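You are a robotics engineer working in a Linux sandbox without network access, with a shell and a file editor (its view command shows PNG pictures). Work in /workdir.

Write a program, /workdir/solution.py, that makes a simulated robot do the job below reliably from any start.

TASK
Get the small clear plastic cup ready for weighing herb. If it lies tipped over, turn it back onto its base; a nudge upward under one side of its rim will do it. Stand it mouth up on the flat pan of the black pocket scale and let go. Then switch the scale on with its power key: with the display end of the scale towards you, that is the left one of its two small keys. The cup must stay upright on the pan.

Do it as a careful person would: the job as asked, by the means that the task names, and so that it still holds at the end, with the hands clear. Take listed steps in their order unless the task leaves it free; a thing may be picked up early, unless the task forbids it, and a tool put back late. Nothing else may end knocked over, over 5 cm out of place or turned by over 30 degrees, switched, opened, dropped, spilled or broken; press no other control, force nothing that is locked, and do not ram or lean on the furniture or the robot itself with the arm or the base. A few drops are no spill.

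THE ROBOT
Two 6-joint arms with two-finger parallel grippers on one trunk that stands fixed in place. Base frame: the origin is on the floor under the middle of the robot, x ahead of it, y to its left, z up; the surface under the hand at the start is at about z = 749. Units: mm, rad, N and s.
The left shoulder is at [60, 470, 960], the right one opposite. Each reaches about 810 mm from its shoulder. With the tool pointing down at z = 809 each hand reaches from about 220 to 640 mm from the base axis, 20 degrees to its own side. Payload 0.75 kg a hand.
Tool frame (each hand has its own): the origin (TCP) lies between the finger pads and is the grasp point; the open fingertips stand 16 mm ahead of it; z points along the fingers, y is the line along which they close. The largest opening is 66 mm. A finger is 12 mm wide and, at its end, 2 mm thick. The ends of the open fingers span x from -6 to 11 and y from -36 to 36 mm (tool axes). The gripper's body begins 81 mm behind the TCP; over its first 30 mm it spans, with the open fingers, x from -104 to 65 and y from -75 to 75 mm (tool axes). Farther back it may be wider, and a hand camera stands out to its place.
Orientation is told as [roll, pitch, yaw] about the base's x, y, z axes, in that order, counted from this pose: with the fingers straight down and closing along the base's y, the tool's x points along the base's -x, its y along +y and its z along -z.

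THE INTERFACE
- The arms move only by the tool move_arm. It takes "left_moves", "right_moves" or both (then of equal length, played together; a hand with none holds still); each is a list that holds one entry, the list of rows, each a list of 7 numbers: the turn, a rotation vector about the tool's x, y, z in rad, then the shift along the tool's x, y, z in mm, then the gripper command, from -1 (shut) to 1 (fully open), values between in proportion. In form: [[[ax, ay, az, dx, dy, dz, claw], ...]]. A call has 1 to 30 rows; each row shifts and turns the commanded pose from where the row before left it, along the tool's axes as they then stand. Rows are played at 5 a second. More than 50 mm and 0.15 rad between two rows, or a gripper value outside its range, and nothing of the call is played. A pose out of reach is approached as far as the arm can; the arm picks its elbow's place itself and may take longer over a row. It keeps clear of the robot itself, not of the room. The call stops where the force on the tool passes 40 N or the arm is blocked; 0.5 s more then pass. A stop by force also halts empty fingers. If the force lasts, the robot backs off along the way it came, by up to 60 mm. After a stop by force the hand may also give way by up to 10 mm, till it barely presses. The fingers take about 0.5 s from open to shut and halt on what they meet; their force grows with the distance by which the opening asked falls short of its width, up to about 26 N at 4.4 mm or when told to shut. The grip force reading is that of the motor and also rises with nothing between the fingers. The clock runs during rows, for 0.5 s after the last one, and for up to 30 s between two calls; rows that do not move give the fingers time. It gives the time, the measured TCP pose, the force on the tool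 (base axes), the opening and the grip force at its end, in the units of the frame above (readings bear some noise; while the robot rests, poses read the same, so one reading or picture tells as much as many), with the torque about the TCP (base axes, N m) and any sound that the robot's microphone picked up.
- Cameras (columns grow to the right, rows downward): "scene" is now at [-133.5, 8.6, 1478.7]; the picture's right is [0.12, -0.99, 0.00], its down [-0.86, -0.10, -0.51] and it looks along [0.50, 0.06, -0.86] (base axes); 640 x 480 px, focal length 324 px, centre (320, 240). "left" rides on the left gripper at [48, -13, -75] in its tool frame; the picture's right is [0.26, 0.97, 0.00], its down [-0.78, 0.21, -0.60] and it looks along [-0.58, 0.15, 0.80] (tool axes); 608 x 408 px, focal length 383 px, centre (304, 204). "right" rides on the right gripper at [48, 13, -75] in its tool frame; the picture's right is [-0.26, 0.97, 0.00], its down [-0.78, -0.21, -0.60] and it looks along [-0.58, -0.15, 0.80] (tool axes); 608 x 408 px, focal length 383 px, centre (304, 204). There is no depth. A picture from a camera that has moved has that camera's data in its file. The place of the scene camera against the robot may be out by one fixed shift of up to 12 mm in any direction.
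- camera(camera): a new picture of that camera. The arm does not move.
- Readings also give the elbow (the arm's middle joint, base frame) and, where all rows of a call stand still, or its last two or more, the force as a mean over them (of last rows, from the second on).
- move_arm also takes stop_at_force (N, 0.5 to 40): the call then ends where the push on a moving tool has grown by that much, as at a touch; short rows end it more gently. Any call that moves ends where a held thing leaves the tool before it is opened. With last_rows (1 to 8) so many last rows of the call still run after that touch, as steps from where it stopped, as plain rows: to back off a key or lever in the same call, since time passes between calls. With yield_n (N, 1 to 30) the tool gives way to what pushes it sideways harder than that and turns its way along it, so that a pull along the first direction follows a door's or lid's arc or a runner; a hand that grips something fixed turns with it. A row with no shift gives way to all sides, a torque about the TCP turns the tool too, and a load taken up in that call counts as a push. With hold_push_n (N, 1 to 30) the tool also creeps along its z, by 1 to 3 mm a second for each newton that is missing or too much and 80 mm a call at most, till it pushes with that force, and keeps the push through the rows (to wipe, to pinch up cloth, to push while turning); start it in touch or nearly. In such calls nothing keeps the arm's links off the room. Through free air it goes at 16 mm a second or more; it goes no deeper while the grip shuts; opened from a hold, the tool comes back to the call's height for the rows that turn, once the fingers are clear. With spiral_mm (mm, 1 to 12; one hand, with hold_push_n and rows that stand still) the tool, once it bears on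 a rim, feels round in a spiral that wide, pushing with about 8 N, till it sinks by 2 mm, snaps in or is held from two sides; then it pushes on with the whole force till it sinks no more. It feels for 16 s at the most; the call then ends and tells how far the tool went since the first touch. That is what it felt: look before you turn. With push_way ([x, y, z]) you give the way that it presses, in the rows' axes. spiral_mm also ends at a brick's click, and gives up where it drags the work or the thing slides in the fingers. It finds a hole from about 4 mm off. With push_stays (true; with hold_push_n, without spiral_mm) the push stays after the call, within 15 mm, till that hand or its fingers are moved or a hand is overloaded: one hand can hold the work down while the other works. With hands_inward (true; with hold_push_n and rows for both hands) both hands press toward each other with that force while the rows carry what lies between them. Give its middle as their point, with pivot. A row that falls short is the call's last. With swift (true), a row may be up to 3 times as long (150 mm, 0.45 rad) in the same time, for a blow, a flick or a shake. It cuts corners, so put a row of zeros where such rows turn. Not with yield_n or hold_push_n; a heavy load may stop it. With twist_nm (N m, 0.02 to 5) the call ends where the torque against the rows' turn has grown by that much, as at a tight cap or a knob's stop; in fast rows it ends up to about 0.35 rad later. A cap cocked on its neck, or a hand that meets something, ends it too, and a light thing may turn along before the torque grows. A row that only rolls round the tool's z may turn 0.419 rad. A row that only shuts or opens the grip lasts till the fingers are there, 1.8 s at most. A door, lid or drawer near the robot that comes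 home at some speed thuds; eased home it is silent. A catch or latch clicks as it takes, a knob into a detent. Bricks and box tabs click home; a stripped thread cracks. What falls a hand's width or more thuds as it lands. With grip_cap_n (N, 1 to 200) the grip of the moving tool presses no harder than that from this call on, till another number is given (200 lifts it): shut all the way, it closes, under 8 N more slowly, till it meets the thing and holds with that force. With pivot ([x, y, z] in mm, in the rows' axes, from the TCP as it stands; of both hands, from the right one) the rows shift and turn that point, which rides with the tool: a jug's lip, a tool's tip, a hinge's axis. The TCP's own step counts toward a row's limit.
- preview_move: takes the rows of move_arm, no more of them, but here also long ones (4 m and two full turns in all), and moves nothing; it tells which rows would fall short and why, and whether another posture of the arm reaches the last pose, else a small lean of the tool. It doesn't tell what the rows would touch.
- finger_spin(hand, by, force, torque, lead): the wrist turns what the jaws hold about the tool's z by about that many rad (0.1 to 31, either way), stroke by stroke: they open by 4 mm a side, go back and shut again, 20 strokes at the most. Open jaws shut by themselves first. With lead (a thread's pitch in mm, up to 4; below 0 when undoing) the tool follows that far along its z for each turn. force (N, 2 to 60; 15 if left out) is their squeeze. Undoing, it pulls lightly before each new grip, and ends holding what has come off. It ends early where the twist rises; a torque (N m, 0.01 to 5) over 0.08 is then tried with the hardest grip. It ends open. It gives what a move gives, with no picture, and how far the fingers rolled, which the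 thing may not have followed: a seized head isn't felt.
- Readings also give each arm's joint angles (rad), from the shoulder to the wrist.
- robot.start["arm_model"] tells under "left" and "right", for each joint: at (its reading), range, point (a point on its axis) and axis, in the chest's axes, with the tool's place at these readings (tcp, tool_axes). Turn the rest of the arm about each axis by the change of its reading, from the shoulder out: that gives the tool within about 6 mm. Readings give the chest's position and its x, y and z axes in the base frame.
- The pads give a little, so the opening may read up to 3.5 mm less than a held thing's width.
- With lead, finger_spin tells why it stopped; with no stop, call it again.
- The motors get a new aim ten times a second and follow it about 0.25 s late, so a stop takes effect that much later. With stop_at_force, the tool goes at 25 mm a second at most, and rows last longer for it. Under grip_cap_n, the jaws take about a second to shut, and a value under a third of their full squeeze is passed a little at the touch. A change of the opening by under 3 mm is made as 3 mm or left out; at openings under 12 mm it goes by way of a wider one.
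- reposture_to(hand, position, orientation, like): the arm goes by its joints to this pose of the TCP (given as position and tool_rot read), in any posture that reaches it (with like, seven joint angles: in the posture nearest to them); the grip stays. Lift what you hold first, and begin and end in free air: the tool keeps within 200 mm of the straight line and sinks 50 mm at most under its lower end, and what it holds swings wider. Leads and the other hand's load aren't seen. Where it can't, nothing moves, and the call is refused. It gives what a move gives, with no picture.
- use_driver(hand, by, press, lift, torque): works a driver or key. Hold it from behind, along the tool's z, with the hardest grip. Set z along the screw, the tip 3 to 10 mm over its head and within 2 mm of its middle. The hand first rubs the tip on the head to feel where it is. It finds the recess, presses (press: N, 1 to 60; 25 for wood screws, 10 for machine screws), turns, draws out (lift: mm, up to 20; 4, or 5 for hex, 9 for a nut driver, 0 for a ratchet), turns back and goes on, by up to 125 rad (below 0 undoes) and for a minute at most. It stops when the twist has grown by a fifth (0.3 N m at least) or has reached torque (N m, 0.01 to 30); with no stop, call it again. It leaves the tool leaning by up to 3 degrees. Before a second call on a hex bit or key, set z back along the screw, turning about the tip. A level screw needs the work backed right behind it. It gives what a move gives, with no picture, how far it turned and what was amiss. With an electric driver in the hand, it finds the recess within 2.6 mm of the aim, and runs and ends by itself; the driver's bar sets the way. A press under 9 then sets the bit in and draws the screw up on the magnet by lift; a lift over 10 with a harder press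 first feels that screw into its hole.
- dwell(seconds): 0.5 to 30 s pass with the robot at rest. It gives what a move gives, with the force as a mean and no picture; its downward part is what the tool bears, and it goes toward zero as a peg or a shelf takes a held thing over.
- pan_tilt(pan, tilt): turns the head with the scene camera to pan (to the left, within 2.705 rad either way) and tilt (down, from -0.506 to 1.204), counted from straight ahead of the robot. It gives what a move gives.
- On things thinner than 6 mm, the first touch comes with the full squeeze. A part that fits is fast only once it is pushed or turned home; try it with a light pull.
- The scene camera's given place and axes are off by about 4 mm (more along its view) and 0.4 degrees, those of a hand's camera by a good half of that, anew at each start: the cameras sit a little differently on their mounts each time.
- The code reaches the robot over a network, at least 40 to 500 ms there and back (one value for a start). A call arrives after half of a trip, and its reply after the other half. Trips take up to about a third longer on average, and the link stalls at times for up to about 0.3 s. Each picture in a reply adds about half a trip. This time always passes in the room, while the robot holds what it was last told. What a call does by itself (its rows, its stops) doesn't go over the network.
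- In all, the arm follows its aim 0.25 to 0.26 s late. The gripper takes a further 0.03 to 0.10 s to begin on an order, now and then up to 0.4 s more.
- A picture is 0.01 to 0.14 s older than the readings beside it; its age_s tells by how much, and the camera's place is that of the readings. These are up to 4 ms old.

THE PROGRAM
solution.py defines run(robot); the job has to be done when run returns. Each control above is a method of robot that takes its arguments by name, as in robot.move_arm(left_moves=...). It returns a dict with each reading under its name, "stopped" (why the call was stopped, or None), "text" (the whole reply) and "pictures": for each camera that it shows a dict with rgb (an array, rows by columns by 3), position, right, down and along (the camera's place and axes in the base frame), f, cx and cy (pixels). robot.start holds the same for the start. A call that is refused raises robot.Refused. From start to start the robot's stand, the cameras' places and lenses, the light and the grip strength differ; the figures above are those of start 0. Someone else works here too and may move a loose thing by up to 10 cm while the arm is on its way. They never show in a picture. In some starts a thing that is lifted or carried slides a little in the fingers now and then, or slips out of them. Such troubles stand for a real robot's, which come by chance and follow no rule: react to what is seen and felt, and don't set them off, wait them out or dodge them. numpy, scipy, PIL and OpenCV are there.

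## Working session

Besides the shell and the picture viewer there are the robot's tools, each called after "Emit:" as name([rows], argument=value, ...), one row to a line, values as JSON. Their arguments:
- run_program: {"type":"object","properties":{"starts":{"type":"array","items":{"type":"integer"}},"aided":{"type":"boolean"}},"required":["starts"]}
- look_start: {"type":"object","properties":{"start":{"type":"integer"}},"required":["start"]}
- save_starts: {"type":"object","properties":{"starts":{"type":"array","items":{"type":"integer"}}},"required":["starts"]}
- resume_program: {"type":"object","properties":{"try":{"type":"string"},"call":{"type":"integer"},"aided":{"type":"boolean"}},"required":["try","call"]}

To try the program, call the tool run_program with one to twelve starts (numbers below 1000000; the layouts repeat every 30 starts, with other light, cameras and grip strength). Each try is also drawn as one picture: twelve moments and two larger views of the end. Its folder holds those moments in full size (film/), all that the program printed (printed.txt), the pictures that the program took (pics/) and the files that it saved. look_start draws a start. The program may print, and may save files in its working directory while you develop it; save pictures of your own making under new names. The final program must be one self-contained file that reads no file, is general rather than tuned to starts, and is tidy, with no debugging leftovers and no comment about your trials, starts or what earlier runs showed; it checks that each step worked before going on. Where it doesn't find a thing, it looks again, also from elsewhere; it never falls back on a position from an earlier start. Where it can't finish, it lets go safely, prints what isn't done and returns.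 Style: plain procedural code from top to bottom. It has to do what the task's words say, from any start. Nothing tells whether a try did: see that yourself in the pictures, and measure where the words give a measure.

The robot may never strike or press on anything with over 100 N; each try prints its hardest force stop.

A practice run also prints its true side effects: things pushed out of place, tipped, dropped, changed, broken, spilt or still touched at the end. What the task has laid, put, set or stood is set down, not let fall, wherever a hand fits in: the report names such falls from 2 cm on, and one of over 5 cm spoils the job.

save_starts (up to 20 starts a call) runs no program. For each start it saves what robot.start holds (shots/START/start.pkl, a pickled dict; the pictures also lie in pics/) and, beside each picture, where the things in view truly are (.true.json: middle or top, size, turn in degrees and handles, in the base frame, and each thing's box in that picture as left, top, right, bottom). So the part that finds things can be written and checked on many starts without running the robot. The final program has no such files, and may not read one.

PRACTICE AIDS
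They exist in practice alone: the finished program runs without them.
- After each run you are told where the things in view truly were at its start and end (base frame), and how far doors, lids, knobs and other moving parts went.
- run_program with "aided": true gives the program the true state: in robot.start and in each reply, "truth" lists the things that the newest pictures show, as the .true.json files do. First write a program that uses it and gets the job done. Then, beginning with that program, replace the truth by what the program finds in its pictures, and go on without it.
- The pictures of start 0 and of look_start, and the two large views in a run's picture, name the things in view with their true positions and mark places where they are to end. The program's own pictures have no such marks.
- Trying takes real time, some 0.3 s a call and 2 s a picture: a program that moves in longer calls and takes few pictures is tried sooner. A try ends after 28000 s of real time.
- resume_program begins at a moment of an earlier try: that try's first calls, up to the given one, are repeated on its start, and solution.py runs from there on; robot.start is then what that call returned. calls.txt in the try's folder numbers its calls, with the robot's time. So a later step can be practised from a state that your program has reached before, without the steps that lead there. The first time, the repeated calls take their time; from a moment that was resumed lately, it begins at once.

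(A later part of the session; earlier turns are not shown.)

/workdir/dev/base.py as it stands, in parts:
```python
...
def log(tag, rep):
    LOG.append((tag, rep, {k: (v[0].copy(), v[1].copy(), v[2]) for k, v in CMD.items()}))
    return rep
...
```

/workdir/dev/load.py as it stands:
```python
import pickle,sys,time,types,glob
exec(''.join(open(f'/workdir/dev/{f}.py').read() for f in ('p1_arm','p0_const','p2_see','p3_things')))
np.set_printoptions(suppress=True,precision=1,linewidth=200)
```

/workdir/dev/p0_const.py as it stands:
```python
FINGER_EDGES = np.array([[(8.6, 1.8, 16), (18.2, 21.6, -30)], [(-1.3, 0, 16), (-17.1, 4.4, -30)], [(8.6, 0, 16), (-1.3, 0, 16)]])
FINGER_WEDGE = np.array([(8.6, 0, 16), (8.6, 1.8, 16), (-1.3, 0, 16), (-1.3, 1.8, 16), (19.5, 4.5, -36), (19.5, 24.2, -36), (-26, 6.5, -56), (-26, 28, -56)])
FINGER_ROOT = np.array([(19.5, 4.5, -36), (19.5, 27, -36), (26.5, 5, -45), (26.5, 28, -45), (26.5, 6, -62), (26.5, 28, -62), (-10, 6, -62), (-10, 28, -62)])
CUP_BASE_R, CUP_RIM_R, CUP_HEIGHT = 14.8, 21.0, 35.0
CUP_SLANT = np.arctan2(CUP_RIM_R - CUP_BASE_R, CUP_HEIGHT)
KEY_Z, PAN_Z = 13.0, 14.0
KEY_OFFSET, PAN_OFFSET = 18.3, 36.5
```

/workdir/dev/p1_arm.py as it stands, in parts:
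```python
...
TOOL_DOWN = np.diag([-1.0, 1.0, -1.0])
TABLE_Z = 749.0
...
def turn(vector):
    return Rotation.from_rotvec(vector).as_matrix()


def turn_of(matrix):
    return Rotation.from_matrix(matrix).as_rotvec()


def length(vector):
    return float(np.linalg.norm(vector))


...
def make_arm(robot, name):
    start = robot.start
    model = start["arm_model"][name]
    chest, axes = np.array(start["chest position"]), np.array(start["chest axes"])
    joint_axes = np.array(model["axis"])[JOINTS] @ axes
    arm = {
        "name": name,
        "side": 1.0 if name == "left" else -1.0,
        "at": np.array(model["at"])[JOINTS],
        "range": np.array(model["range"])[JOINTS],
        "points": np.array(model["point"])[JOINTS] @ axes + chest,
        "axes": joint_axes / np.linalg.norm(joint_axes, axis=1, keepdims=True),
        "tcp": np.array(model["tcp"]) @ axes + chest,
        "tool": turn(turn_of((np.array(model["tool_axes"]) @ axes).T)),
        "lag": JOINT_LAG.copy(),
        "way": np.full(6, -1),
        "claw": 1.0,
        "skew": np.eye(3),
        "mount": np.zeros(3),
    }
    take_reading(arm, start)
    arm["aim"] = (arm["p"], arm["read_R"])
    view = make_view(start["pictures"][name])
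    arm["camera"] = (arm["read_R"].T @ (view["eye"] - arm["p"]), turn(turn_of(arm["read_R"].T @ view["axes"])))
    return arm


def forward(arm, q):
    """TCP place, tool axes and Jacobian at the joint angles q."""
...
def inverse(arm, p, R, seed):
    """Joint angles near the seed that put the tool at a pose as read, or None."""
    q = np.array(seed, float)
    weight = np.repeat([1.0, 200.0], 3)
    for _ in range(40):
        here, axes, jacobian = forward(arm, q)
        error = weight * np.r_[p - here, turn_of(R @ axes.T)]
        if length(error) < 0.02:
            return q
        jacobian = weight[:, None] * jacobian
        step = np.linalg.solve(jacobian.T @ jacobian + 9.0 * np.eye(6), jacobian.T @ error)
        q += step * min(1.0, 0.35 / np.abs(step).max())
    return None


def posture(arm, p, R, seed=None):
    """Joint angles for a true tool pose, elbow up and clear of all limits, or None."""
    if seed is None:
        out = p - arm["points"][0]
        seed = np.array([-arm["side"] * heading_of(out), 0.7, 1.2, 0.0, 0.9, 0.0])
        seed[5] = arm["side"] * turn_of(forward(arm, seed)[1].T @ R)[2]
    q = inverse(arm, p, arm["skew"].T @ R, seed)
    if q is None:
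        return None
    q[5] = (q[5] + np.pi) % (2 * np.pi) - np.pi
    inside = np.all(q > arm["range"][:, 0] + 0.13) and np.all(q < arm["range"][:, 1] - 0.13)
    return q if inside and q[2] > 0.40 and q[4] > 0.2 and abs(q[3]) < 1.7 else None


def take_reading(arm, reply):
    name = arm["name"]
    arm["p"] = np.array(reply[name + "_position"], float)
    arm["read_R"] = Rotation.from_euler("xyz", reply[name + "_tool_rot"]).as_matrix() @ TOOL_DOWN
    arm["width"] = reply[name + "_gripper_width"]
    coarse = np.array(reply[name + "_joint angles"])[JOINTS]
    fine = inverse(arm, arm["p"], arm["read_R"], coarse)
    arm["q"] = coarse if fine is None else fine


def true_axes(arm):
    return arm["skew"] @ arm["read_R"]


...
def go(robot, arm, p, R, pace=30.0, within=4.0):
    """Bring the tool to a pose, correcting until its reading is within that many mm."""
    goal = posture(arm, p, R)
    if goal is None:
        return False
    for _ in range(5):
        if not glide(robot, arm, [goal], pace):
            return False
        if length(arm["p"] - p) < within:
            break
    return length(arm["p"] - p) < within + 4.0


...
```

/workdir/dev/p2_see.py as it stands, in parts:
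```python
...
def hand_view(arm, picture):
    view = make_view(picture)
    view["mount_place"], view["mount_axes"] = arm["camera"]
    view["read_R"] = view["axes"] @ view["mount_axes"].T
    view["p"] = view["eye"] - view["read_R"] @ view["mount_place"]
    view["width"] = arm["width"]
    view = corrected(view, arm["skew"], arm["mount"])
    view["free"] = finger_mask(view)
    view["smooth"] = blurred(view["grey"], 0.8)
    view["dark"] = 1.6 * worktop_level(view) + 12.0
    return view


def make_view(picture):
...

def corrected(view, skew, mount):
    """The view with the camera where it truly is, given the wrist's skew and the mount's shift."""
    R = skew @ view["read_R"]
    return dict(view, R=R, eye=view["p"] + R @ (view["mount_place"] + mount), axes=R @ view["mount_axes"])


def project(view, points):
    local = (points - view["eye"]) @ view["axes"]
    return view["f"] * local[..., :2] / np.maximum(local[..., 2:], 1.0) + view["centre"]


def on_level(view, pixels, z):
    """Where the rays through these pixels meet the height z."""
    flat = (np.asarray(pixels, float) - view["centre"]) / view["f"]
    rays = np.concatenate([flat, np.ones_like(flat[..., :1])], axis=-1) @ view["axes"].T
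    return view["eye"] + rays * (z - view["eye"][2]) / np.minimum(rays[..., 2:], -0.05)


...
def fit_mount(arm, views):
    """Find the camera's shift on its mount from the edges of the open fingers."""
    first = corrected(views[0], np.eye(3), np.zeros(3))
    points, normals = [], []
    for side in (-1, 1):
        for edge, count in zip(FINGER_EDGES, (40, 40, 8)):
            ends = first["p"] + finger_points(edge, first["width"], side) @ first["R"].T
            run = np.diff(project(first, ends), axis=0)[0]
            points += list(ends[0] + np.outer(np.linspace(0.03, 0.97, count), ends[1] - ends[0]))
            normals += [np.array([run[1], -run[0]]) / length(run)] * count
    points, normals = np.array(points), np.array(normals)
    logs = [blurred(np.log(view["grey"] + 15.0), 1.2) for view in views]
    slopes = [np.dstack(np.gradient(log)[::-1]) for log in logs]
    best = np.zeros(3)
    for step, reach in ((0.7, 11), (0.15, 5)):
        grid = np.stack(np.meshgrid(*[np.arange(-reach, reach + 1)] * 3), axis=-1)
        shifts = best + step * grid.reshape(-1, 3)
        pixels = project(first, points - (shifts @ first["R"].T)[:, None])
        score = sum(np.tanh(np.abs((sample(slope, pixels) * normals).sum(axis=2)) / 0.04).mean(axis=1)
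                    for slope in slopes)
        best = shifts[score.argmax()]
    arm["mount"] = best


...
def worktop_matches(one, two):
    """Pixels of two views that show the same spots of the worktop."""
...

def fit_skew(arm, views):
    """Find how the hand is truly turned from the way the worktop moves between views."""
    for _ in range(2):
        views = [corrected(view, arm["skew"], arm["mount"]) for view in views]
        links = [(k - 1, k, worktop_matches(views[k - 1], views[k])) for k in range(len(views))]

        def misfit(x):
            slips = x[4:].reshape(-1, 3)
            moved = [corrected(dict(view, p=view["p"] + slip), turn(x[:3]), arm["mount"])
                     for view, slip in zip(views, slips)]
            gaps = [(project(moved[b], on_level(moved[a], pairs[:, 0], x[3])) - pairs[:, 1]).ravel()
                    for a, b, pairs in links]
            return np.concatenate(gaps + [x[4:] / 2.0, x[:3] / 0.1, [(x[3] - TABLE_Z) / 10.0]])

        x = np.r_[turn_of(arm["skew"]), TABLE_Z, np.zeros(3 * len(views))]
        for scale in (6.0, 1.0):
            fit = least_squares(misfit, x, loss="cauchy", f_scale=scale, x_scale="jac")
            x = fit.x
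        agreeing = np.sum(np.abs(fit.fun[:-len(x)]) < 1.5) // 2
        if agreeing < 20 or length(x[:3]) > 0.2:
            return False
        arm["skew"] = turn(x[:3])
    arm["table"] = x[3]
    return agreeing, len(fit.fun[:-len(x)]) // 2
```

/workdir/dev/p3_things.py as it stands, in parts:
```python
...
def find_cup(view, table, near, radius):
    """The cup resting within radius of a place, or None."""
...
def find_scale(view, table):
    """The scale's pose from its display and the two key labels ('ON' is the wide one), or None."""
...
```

```bash
cd /workdir; python3 - <<'E'
import re
s=open('dev/p1_arm.py').read()
s=s.replace('''        "skew": np.eye(3),
''','''        "offset": np.zeros(6),
        "table": None,
''')
s=s.replace('''    arm["aim"] = (arm["p"], arm["read_R"])
    view = make_view(start["pictures"][name])
    arm["camera"] = (arm["read_R"].T @ (view["eye"] - arm["p"]), turn(turn_of(arm["read_R"].T @ view["axes"])))
''','''    arm["aim"] = p, R = arm["read"]
    view = make_view(start["pictures"][name])
    arm["camera"] = (R.T @ (view["eye"] - p), turn(turn_of(R.T @ view["axes"])))
''')
s=s.replace('''    q = inverse(arm, p, arm["skew"].T @ R, seed)
    if q is None:
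        return None
''','''    q = inverse(arm, p, R, seed)
    if q is None:
        return None
    q -= arm["offset"]
''').replace('Joint angles near the seed that put the tool at a pose as read, or None.','Joint angles near the seed that give a tool pose, or None.').replace('Joint angles for a true tool pose','Joint readings for a true tool pose')
s=s.replace('''    arm["p"] = np.array(reply[name + "_position"], float)
    arm["read_R"] = Rotation.from_euler("xyz", reply[name + "_tool_rot"]).as_matrix() @ TOOL_DOWN
''','''    arm["read"] = (np.array(reply[name + "_position"], float),
                   Rotation.from_euler("xyz", reply[name + "_tool_rot"]).as_matrix() @ TOOL_DOWN)
''').replace('inverse(arm, arm["p"], arm["read_R"], coarse)','inverse(arm, *arm["read"], coarse)')
s=s.replace('''def true_axes(arm):
    return arm["skew"] @ arm["read_R"]
''','''def tool_pose(arm):
    """Where the tool truly is."""
    return forward(arm, arm["q"] + arm["offset"])[:2]
''').replace('arm["aim"] = (arm["p"], arm["read_R"])','arm["aim"] = arm["read"]').replace('length(arm["p"] - p)','length(tool_pose(arm)[0] - p)')
open('dev/p1_arm.py','w').write(s)

s=open('dev/p2_see.py').read()
s=s.replace('''    view["mount_place"], view["mount_axes"] = arm["camera"]
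    view["read_R"] = view["axes"] @ view["mount_axes"].T
    view["p"] = view["eye"] - view["read_R"] @ view["mount_place"]
    view["width"] = arm["width"]
    view = corrected(view, arm["skew"], arm["mount"])
''','''    R = turn(turn_of(view["axes"] @ arm["camera"][1].T))
    q = inverse(arm, view["eye"] - R @ arm["camera"][0], R, arm["q"])
    view["q"], view["width"] = arm["q"] if q is None else q, arm["width"]
    view = placed(arm, view, arm["offset"])
''')
a=s.index('def corrected');b=s.index('def project')
s=s[:a]+'''def placed(arm, view, offset):
    """The view with the camera where it truly is, given the joints' zero offsets."""
    p, R, _ = forward(arm, view["q"] + offset)
    return dict(view, p=p, R=R, eye=p + R @ (arm["camera"][0] + arm["mount"]), axes=R @ arm["camera"][1])


'''+s[b:]
s=s.replace('first = corrected(views[0], np.eye(3), np.zeros(3))','first = placed(dict(arm, mount=np.zeros(3)), views[0], arm["offset"])')
a=s.index('def fit_skew')
s=s[:a]+'''def fit_offsets(arm, views):
    """Find the joints' zero offsets and the worktop's height from how the worktop moves between views."""
    doubt = np.r_[OFFSET_SPREAD, 15.0, np.tile(JOINT_PLAY, len(views))]
    x = np.r_[arm["offset"], np.zeros(len(doubt) - 6)] / doubt
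    for _ in range(2):
        views = [placed(arm, view, x[:6] * doubt[:6]) for view in views]
        links = [(a, b, worktop_matches(views[a], views[b])) for b in range(len(views)) for a in range(b)]

        def misfit(x):
            values = x * doubt
            moved = [placed(arm, view, values[:6] + play) for view, play in zip(views, values[7:].reshape(-1, 6))]
            gaps = np.vstack([project(moved[b], on_level(moved[a], pairs[:, 0], TABLE_Z + values[6])) - pairs[:, 1]
                              for a, b, pairs in links])
            return np.r_[(gaps / (1.0 + (gaps ** 2).sum(axis=1, keepdims=True) / slack ** 2) ** 0.45).ravel(), x]

        for slack in (10.0, 1.0):
            fit = least_squares(misfit, x, max_nfev=25)
            x = fit.x
        agreeing = np.sum(np.abs(fit.fun[:-len(x)]) < 0.6) // 2
        if agreeing < 100 or np.abs(x).max() > 4.0:
            return False
    arm["offset"], arm["table"] = x[:6] * doubt[:6], TABLE_Z + x[6] * doubt[6]
    return agreeing, len(fit.fun[:-len(x)]) // 2

'''
open('dev/p2_see.py','w').write(s)
open('dev/p0_const.py','a').write('''OFFSET_SPREAD = np.radians([1.2, 1.2, 1.2, 3.0, 3.0, 3.0])
JOINT_PLAY = np.radians([0.07, 0.07, 0.07, 0.15, 0.15, 0.15])
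''')
E
cat > /tmp/t.py <<'E'
exec(open('dev/load.py').read())
XX=pickle.load(open('/tmp/X.pkl','rb'))
for st in range(4):
    L=pickle.load(open(f'runs/004_start{st}/log.pkl','rb'));B=pickle.load(open(f'runs/004_start{st}/ba.pkl','rb'))
    tr={t['name']:np.array(t['centre']) for t in L[0][1]['truth'] if 'centre' in t}
    arm=make_arm(types.SimpleNamespace(start=L[0][1]),'right');take_reading(arm,B[3][1])
    fit_mount(arm,[hand_view(arm,b[2]) for b in B[:3]])
    for ids in ((0,1,2,3),(1,2,3,4,10),(0,2,8,9,10),range(11)):
        arm['offset']=np.zeros(6);t=time.time()
        r=fit_offsets(arm,[hand_view(arm,B[i][2]) for i in ids]);t=time.time()-t
        V=[hand_view(arm,b[2]) for b in B[:11]]
        S=np.array([find_scale(v,arm['table'])['display'] for v in V]);C=[find_cup(v,arm['table'],tr['weighing cup'],99) for v in V];C=np.array([c['centre'] for c in C if c])
        w=np.degrees([turn_of(v['axes']@make_view(b[2])['axes'].T) for v,b in zip(V,B)])-XX[st][0][:,3:]
        print(st,len(ids),[int(a) for a in r],np.degrees(arm['offset']),'rot diff',w.mean(0),'scale sd',S.std(0),'z',(S[:,2].mean()-arm['table']).round(1),'cup sd',C.std(0),'z',(C[:,2].mean()-arm['table']).round(1),round(t,1))
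E
time python3 /tmp/t.py
```

```text
0 4 [457, 545] [ 0.   0.1  0.2  4.7 -1.8  0.3] rot diff [ 1.  -0.7  1.9] scale sd [0.3 0.4 0.6] z 10.0 cup sd [0.4 0.3 0.6] z 18.3 1.2
0 5 [426, 570] [-0.   0.2 -0.1  4.7 -1.6  0.3] rot diff [ 1.1 -0.6  1.9] scale sd [0.3 0.6 0.6] z 8.9 cup sd [0.4 0.2 0.7] z 17.4 2.3
0 5 [369, 471] [ 0.  -0.   0.2  4.6 -1.9  0.5] rot diff [ 1.1 -0.8  1.7] scale sd [0.3 0.4 0.6] z 10.5 cup sd [0.4 0.4 0.6] z 19.0 2.1
0 11 [1802, 2500] [ 0.   0.1  0.2  4.6 -1.9  0.7] rot diff [ 1.  -0.6  1.6] scale sd [0.3 0.4 0.6] z 10.1 cup sd [0.4 0.4 0.6] z 18.5 13.1
1 4 [508, 553] [-0.   0.1 -0.  -2.3  0.8 -1.1] rot diff [ 0.  -0.1 -0.2] scale sd [0.4 0.4 1. ] z 9.6 cup sd [0.2 0.2 0.5] z 16.9 1.1
1 5 [476, 569] [-0.  -0.  -0.2 -2.1  1.  -1.3] rot diff [ 0.3 -0.1 -0. ] scale sd [0.4 0.4 1. ] z 9.5 cup sd [0.2 0.2 0.6] z 17.3 1.8
1 5 [380, 435] [ 0.  -0.2  0.1 -2.3  0.8 -1.1] rot diff [ 0.1 -0.1 -0.2] scale sd [0.4 0.4 1. ] z 10.2 cup sd [0.1 0.2 0.5] z 17.7 1.8
1 11 [2011, 2367] [ 0.  -0.2 -0.1 -2.1  1.  -1.3] rot diff [ 0.2 -0.1  0. ] scale sd [0.4 0.5 1. ] z 9.9 cup sd [0.2 0.2 0.5] z 17.5 11.0
2 4 [544, 611] [ 0.   0.1  0.1  2.8  2.2 -1.5] rot diff [0.  0.  1.7] scale sd [0.4 0.4 0.5] z 9.2 cup sd [0.2 0.2 0.4] z 17.1 1.1
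2 5 [577, 686] [ 0.   0.2 -0.3  2.8  2.3 -1.3] rot diff [ 0.3 -0.1  1.6] scale sd [0.4 0.4 0.5] z 10.1 cup sd [0.2 0.2 0.4] z 18.5 1.9
2 5 [498, 558] [ 0.  -0.4  0.1  2.7  2.3 -1.2] rot diff [ 0.4 -0.3  1.6] scale sd [0.4 0.4 0.6] z 10.1 cup sd [0.2 0.2 0.3] z 18.6 1.7
2 11 [2314, 2755] [-0.   0.1 -0.2  2.9  2.3 -1.3] rot diff [0.3 0.  1.6] scale sd [0.4 0.4 0.5] z 10.2 cup sd [0.3 0.2 0.5] z 18.6 11.0
3 4 [526, 594] [ 0.   0.3 -0.4  2.5 -2.1  0.5] rot diff [ 0.1 -0.2  1.3] scale sd [0.4 0.4 0.9] z 9.7 cup sd [0.1 0.3 0.4] z 16.3 1.1
3 5 [483, 593] [ 0.   0.3 -0.3  2.5 -2.   0.7] rot diff [ 0.1 -0.1  1.2] scale sd [0.4 0.5 1. ] z 8.6 cup sd [0.1 0.3 0.4] z 15.1 2.1
3 5 [408, 508] [ 0.   0.  -0.1  2.5 -2.1  0.2] rot diff [ 0.1 -0.4  1.5] scale sd [0.4 0.4 1. ] z 10.0 cup sd [0.2 0.2 0.4] z 16.5 1.9
3 11 [1952, 2544] [-0.   0.1 -0.4  2.4 -1.9  0.6] rot diff [ 0.2 -0.2  1.3] scale sd [0.4 0.5 1. ] z 9.4 cup sd [0.1 0.3 0.4] z 16.0 12.3
real	1m19.595s
user	1m51.447s
sys	0m1.278s
```

```bash
cd /workdir; ls; ls dev runs; cat dev/p1_arm.py
```

```text
dev
lay.py
pics
runs
shots
solution.py
start0
dev:
ba.py
base.py
kin.py
load.py
mont.py
p0_const.py
p1_arm.py
p2_see.py
p3_things.py

runs:
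003_start0
004_start0
004_start1
004_start2
004_start3
005_start4
"""Stand the weighing cup on the pocket scale and switch the scale on.

The arms' readings are some degrees and millimetres off, so every contact is
aimed from a hand-camera picture taken close to it, and checked with another.
Units are mm, rad and s; places are in the robot's base frame.
"""
import cv2
import numpy as np
from scipy.optimize import least_squares
from scipy.spatial.transform import Rotation

UP = np.array([0.0, 0.0, 1.0])
TOOL_DOWN = np.diag([-1.0, 1.0, -1.0])
TABLE_Z = 749.0
JOINTS = [0, 1, 3, 4, 5, 6]
FULL_OPENING = 66.0

# How far each joint trails its command when it moves down / up; refined as the arm moves.
JOINT_LAG = 1e-3 * np.array([[-3, -31, -3, -1, -10, -4], [3, 9, 13, 4, -4, 3]])


class Unfinished(Exception):
    """The job cannot be carried on; the message says what is left."""


# ---------------------------------------------------------------- geometry

def turn(vector):
    return Rotation.from_rotvec(vector).as_matrix()


def turn_of(matrix):
    return Rotation.from_matrix(matrix).as_rotvec()


def length(vector):
    return float(np.linalg.norm(vector))


def level(heading):
    """Horizontal unit vector."""
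    return np.array([np.cos(heading), np.sin(heading), 0.0])


def heading_of(vector):
    return float(np.arctan2(vector[1], vector[0]))


def attitude(heading, tilt):
    """Tool axes with the fingers tilted from the vertical towards a heading, camera on top."""
    z = np.sin(tilt) * level(heading) - np.cos(tilt) * UP
    x = np.cos(tilt) * level(heading) + np.sin(tilt) * UP
    return np.column_stack([x, np.cross(z, x), z])


# ---------------------------------------------------------------- arm

def make_arm(robot, name):
    start = robot.start
    model = start["arm_model"][name]
    chest, axes = np.array(start["chest position"]), np.array(start["chest axes"])
    joint_axes = np.array(model["axis"])[JOINTS] @ axes
    arm = {
        "name": name,
        "side": 1.0 if name == "left" else -1.0,
        "at": np.array(model["at"])[JOINTS],
        "range": np.array(model["range"])[JOINTS],
        "points": np.array(model["point"])[JOINTS] @ axes + chest,
        "axes": joint_axes / np.linalg.norm(joint_axes, axis=1, keepdims=True),
        "tcp": np.array(model["tcp"]) @ axes + chest,
        "tool": turn(turn_of((np.array(model["tool_axes"]) @ axes).T)),
        "lag": JOINT_LAG.copy(),
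        "way": np.full(6, -1),
        "claw": 1.0,
        "offset": np.zeros(6),
        "table": None,
        "mount": np.zeros(3),
    }
    take_reading(arm, start)
    arm["aim"] = p, R = arm["read"]
    view = make_view(start["pictures"][name])
    arm["camera"] = (R.T @ (view["eye"] - p), turn(turn_of(R.T @ view["axes"])))
    return arm


def forward(arm, q):
    """TCP place, tool axes and Jacobian at the joint angles q."""
    R, shift, axes, points = np.eye(3), np.zeros(3), [], []
    for axis, point, angle in zip(arm["axes"], arm["points"], q - arm["at"]):
        axes.append(R @ axis)
        points.append(R @ point + shift)
        step = cv2.Rodrigues(axis * angle)[0]
        shift = shift + R @ (point - step @ point)
        R = R @ step
    p = R @ arm["tcp"] + shift
    return p, R @ arm["tool"], np.hstack([np.cross(axes, p - np.array(points)), axes]).T


def inverse(arm, p, R, seed):
    """Joint angles near the seed that give a tool pose, or None."""
    q = np.array(seed, float)
    weight = np.repeat([1.0, 200.0], 3)
    for _ in range(40):
        here, axes, jacobian = forward(arm, q)
        error = weight * np.r_[p - here, turn_of(R @ axes.T)]
        if length(error) < 0.02:
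            return q
        jacobian = weight[:, None] * jacobian
        step = np.linalg.solve(jacobian.T @ jacobian + 9.0 * np.eye(6), jacobian.T @ error)
        q += step * min(1.0, 0.35 / np.abs(step).max())
    return None


def posture(arm, p, R, seed=None):
    """Joint readings for a true tool pose, elbow up and clear of all limits, or None."""
    if seed is None:
        out = p - arm["points"][0]
        seed = np.array([-arm["side"] * heading_of(out), 0.7, 1.2, 0.0, 0.9, 0.0])
        seed[5] = arm["side"] * turn_of(forward(arm, seed)[1].T @ R)[2]
    q = inverse(arm, p, R, seed)
    if q is None:
        return None
    q -= arm["offset"]
    q[5] = (q[5] + np.pi) % (2 * np.pi) - np.pi
    inside = np.all(q > arm["range"][:, 0] + 0.13) and np.all(q < arm["range"][:, 1] - 0.13)
    return q if inside and q[2] > 0.40 and q[4] > 0.2 and abs(q[3]) < 1.7 else None


def take_reading(arm, reply):
    name = arm["name"]
    arm["read"] = (np.array(reply[name + "_position"], float),
                   Rotation.from_euler("xyz", reply[name + "_tool_rot"]).as_matrix() @ TOOL_DOWN)
    arm["width"] = reply[name + "_gripper_width"]
    coarse = np.array(reply[name + "_joint angles"])[JOINTS]
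    fine = inverse(arm, *arm["read"], coarse)
    arm["q"] = coarse if fine is None else fine


def tool_pose(arm):
    """Where the tool truly is."""
    return forward(arm, arm["q"] + arm["offset"])[:2]


def lag_of(arm):
    known = arm["lag"][np.maximum(arm["way"], 0), np.arange(6)]
    return np.where(arm["way"] < 0, arm["lag"].mean(axis=0), known)


def play(robot, arm, aims, rest=1, **options):
    """Send the arm through these commanded joint angles; False if it was stopped."""
    rows = []
    p, R = arm["aim"]
    for q in aims:
        goal, goal_R, _ = forward(arm, q)
        spin = turn_of(R.T @ goal_R)
        parts = int(max(length(goal - p) / 48.0, length(spin) / 0.14)) + 1
        shift = (goal - p) / parts
        for _ in range(parts):
            rows.append([*(spin / parts), *(R.T @ shift), arm["claw"]])
            p, R = p + shift, R @ turn(spin / parts)
    rows += [[0.0] * 6 + [arm["claw"]]] * rest
    arm["aim"] = (p, R)
    for first in range(0, len(rows), 30):
        batch = [[float(value) for value in row] for row in rows[first:first + 30]]
        reply = robot.move_arm(**{arm["name"] + "_moves": [batch]}, **options)
        take_reading(arm, reply)
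        arm["said"] = reply["text"]
        if reply["stopped"] or "short by" in reply["text"]:
            arm["aim"] = arm["read"]
            return False
    return True


def glide(robot, arm, postures, pace, learn=True):
    """Move through postures at pace mm a row, leading each joint by its friction lag."""
    aims, q = [], arm["q"]
    for goal in postures:
        (p0, R0, _), (p1, R1, jacobian) = forward(arm, q), forward(arm, goal)
        change = goal - q
        driven = np.abs(change) * np.maximum(np.linalg.norm(jacobian[:3], axis=0), 100.0) > 0.4
        arm["way"] = np.where(driven, (change > 0).astype(int), arm["way"])
        count = int(max(length(p1 - p0) / pace, length(turn_of(R0.T @ R1)) / 0.12)) + 1
        aims += [q + change * k / count + lag_of(arm) for k in range(1, count + 1)]
        q = goal
    if not play(robot, arm, aims):
        return False
    if learn:
        seen = np.clip(aims[-1] - arm["q"], JOINT_LAG[0] - 0.03, JOINT_LAG[1] + 0.03)
        for joint in np.flatnonzero(driven):
            arm["lag"][arm["way"][joint], joint] += 0.7 * (seen[joint] - lag_of(arm)[joint])
    return True


def go(robot, arm, p, R, pace=30.0, within=4.0):
    """Bring the tool to a pose, correcting until its reading is within that many mm."""
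    goal = posture(arm, p, R)
    if goal is None:
        return False
    for _ in range(5):
        if not glide(robot, arm, [goal], pace):
            return False
        if length(tool_pose(arm)[0] - p) < within:
            break
    return length(tool_pose(arm)[0] - p) < within + 4.0


def set_jaws(robot, arm, opening, **options):
    arm["claw"] = 2.0 * opening / FULL_OPENING - 1.0
    return play(robot, arm, [], rest=5, **options)
```

```bash
cd /workdir; cat dev/p0_const.py dev/p2_see.py
```

```text
FINGER_EDGES = np.array([[(8.6, 1.8, 16), (18.2, 21.6, -30)], [(-1.3, 0, 16), (-17.1, 4.4, -30)], [(8.6, 0, 16), (-1.3, 0, 16)]])
FINGER_WEDGE = np.array([(8.6, 0, 16), (8.6, 1.8, 16), (-1.3, 0, 16), (-1.3, 1.8, 16), (19.5, 4.5, -36), (19.5, 24.2, -36), (-26, 6.5, -56), (-26, 28, -56)])
FINGER_ROOT = np.array([(19.5, 4.5, -36), (19.5, 27, -36), (26.5, 5, -45), (26.5, 28, -45), (26.5, 6, -62), (26.5, 28, -62), (-10, 6, -62), (-10, 28, -62)])
CUP_BASE_R, CUP_RIM_R, CUP_HEIGHT = 14.8, 21.0, 35.0
CUP_SLANT = np.arctan2(CUP_RIM_R - CUP_BASE_R, CUP_HEIGHT)
KEY_Z, PAN_Z = 13.0, 14.0
KEY_OFFSET, PAN_OFFSET = 18.3, 36.5
OFFSET_SPREAD = np.radians([1.2, 1.2, 1.2, 3.0, 3.0, 3.0])
JOINT_PLAY = np.radians([0.07, 0.07, 0.07, 0.15, 0.15, 0.15])

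# ---------------------------------------------------------------- pictures

def look(robot, arm):
    """A hand-camera picture with the tool's reading."""
    return hand_view(arm, robot.camera(camera=arm["name"])["pictures"][arm["name"]])


def hand_view(arm, picture):
    view = make_view(picture)
    R = turn(turn_of(view["axes"] @ arm["camera"][1].T))
    q = inverse(arm, view["eye"] - R @ arm["camera"][0], R, arm["q"])
    view["q"], view["width"] = arm["q"] if q is None else q, arm["width"]
    view = placed(arm, view, arm["offset"])
    view["free"] = finger_mask(view)
    view["smooth"] = blurred(view["grey"], 0.8)
    view["dark"] = 1.6 * worktop_level(view) + 12.0
    return view


def make_view(picture):
    rgb = np.asarray(picture["rgb"])[..., :3].astype(np.float32)
    return {
        "rgb": rgb,
        "grey": rgb.mean(axis=2),
        "eye": np.array(picture["position"], float),
        "axes": np.column_stack([picture["right"], picture["down"], picture["along"]]),
        "f": picture["f"],
        "centre": np.array([picture["cx"], picture["cy"]]) - 0.5,
        "free": np.ones(rgb.shape[:2], np.float32),
    }


def placed(arm, view, offset):
    """The view with the camera where it truly is, given the joints' zero offsets."""
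    p, R, _ = forward(arm, view["q"] + offset)
    return dict(view, p=p, R=R, eye=p + R @ (arm["camera"][0] + arm["mount"]), axes=R @ arm["camera"][1])


def project(view, points):
    local = (points - view["eye"]) @ view["axes"]
    return view["f"] * local[..., :2] / np.maximum(local[..., 2:], 1.0) + view["centre"]


def on_level(view, pixels, z):
    """Where the rays through these pixels meet the height z."""
    flat = (np.asarray(pixels, float) - view["centre"]) / view["f"]
    rays = np.concatenate([flat, np.ones_like(flat[..., :1])], axis=-1) @ view["axes"].T
    return view["eye"] + rays * (z - view["eye"][2]) / np.minimum(rays[..., 2:], -0.05)


def sample(image, pixels):
    grid = np.asarray(pixels, np.float32)
    table = grid.reshape(-1, grid.shape[-2], 2)
    return cv2.remap(image, table, None, cv2.INTER_LINEAR).reshape(grid.shape[:-1] + image.shape[2:])


def blurred(image, sigma):
    return cv2.GaussianBlur(image, (0, 0), sigma)


def finger_points(shape, width, side):
    return (shape + [0.0, width / 2, 0.0]) * [1.0, side, 1.0]


def finger_mask(view):
    """1 where the picture shows the room, 0 on the fingers and at its border."""
    free = np.zeros(view["grey"].shape, np.uint8)
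    free[1:-1, 1:-1] = 1
    for side in (-1, 1):
        for part in (FINGER_WEDGE, FINGER_ROOT):
            pixels = project(view, view["p"] + finger_points(part, view["width"], side) @ view["R"].T)
            cv2.fillConvexPoly(free, cv2.convexHull(pixels.round().astype(np.int32)), 0)
    return cv2.erode(free, np.ones((7, 7), np.uint8)).astype(np.float32)


# ---------------------------------------------------------------- calibration

def fit_mount(arm, views):
    """Find the camera's shift on its mount from the edges of the open fingers."""
    first = placed(dict(arm, mount=np.zeros(3)), views[0], arm["offset"])
    points, normals = [], []
    for side in (-1, 1):
        for edge, count in zip(FINGER_EDGES, (40, 40, 8)):
            ends = first["p"] + finger_points(edge, first["width"], side) @ first["R"].T
            run = np.diff(project(first, ends), axis=0)[0]
            points += list(ends[0] + np.outer(np.linspace(0.03, 0.97, count), ends[1] - ends[0]))
            normals += [np.array([run[1], -run[0]]) / length(run)] * count
    points, normals = np.array(points), np.array(normals)
    logs = [blurred(np.log(view["grey"] + 15.0), 1.2) for view in views]
    slopes = [np.dstack(np.gradient(log)[::-1]) for log in logs]
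    best = np.zeros(3)
    for step, reach in ((0.7, 11), (0.15, 5)):
        grid = np.stack(np.meshgrid(*[np.arange(-reach, reach + 1)] * 3), axis=-1)
        shifts = best + step * grid.reshape(-1, 3)
        pixels = project(first, points - (shifts @ first["R"].T)[:, None])
        score = sum(np.tanh(np.abs((sample(slope, pixels) * normals).sum(axis=2)) / 0.04).mean(axis=1)
                    for slope in slopes)
        best = shifts[score.argmax()]
    arm["mount"] = best


def worktop_texture(view, ground):
    """The worktop's marbling at the ground points, and where nothing covers it."""
    grey = blurred(view["grey"], 1.2)
    pixels = project(view, ground)
    usual = np.median(grey[view["free"] > 0])
    bare = sample(view["free"] * (grey < 1.6 * usual), pixels) > 0.99
    bare = cv2.erode(bare.astype(np.uint8), np.ones((9, 9), np.uint8)).astype(np.float32)
    log = np.log(sample(grey, pixels) + 10.0)
    return (log - blurred(log * bare, 7) / (blurred(bare, 7) + 1e-6)) * bare, bare


def worktop_matches(one, two):
    """Pixels of two views that show the same spots of the worktop."""
    middle = np.mean([on_level(view, view["centre"], TABLE_Z) for view in (one, two)], axis=0)
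    steps = np.arange(-200.0, 200.0, 0.8)
    ground = middle + np.stack(np.meshgrid(steps, steps, [0.0]), axis=-1)[:, :, 0]
    (first, bare_one), (second, bare_two) = worktop_texture(one, ground), worktop_texture(two, ground)
    half, search, pairs = 16, 22, []
    edge = half + search
    for row in range(edge, len(steps) - edge, 16):
        for col in range(edge, len(steps) - edge, 16):
            patch = np.s_[row - half:row + half + 1, col - half:col + half + 1]
            if bare_one[patch].min() < 1 or bare_two[patch].min() < 1:
                continue
            around = second[row - edge:row + edge + 1, col - edge:col + edge + 1]
            fit = cv2.matchTemplate(around, first[patch], cv2.TM_CCOEFF_NORMED)
            _, top, _, (x, y) = cv2.minMaxLoc(fit)
            if top < 0.7 or min(x, y) == 0 or max(x, y) == 2 * search:
                continue
            peak = [at + 0.5 * (a - b) / (a + b - 2 * top - 1e-9) - search for at, a, b in
                    ((x, fit[y, x - 1], fit[y, x + 1]), (y, fit[y - 1, x], fit[y + 1, x]))]
            spot = ground[row, col]
            pairs.append([project(one, spot), project(two, spot + 0.8 * np.array([*peak, 0.0]))])
    return np.array(pairs).reshape(-1, 2, 2)


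def fit_offsets(arm, views):
    """Find the joints' zero offsets and the worktop's height from how the worktop moves between views."""
    doubt = np.r_[OFFSET_SPREAD, 15.0, np.tile(JOINT_PLAY, len(views))]
    x = np.r_[arm["offset"], np.zeros(len(doubt) - 6)] / doubt
    for _ in range(2):
        views = [placed(arm, view, x[:6] * doubt[:6]) for view in views]
        links = [(a, b, worktop_matches(views[a], views[b])) for b in range(len(views)) for a in range(b)]

        def misfit(x):
            values = x * doubt
            moved = [placed(arm, view, values[:6] + play) for view, play in zip(views, values[7:].reshape(-1, 6))]
            gaps = np.vstack([project(moved[b], on_level(moved[a], pairs[:, 0], TABLE_Z + values[6])) - pairs[:, 1]
                              for a, b, pairs in links])
            return np.r_[(gaps / (1.0 + (gaps ** 2).sum(axis=1, keepdims=True) / slack ** 2) ** 0.45).ravel(), x]

        for slack in (10.0, 1.0):
            fit = least_squares(misfit, x, max_nfev=25)
            x = fit.x
        agreeing = np.sum(np.abs(fit.fun[:-len(x)]) < 0.6) // 2
        if agreeing < 100 or np.abs(x).max() > 4.0:
            return False
    arm["offset"], arm["table"] = x[:6] * doubt[:6], TABLE_Z + x[6] * doubt[6]
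    return agreeing, len(fit.fun[:-len(x)]) // 2
```

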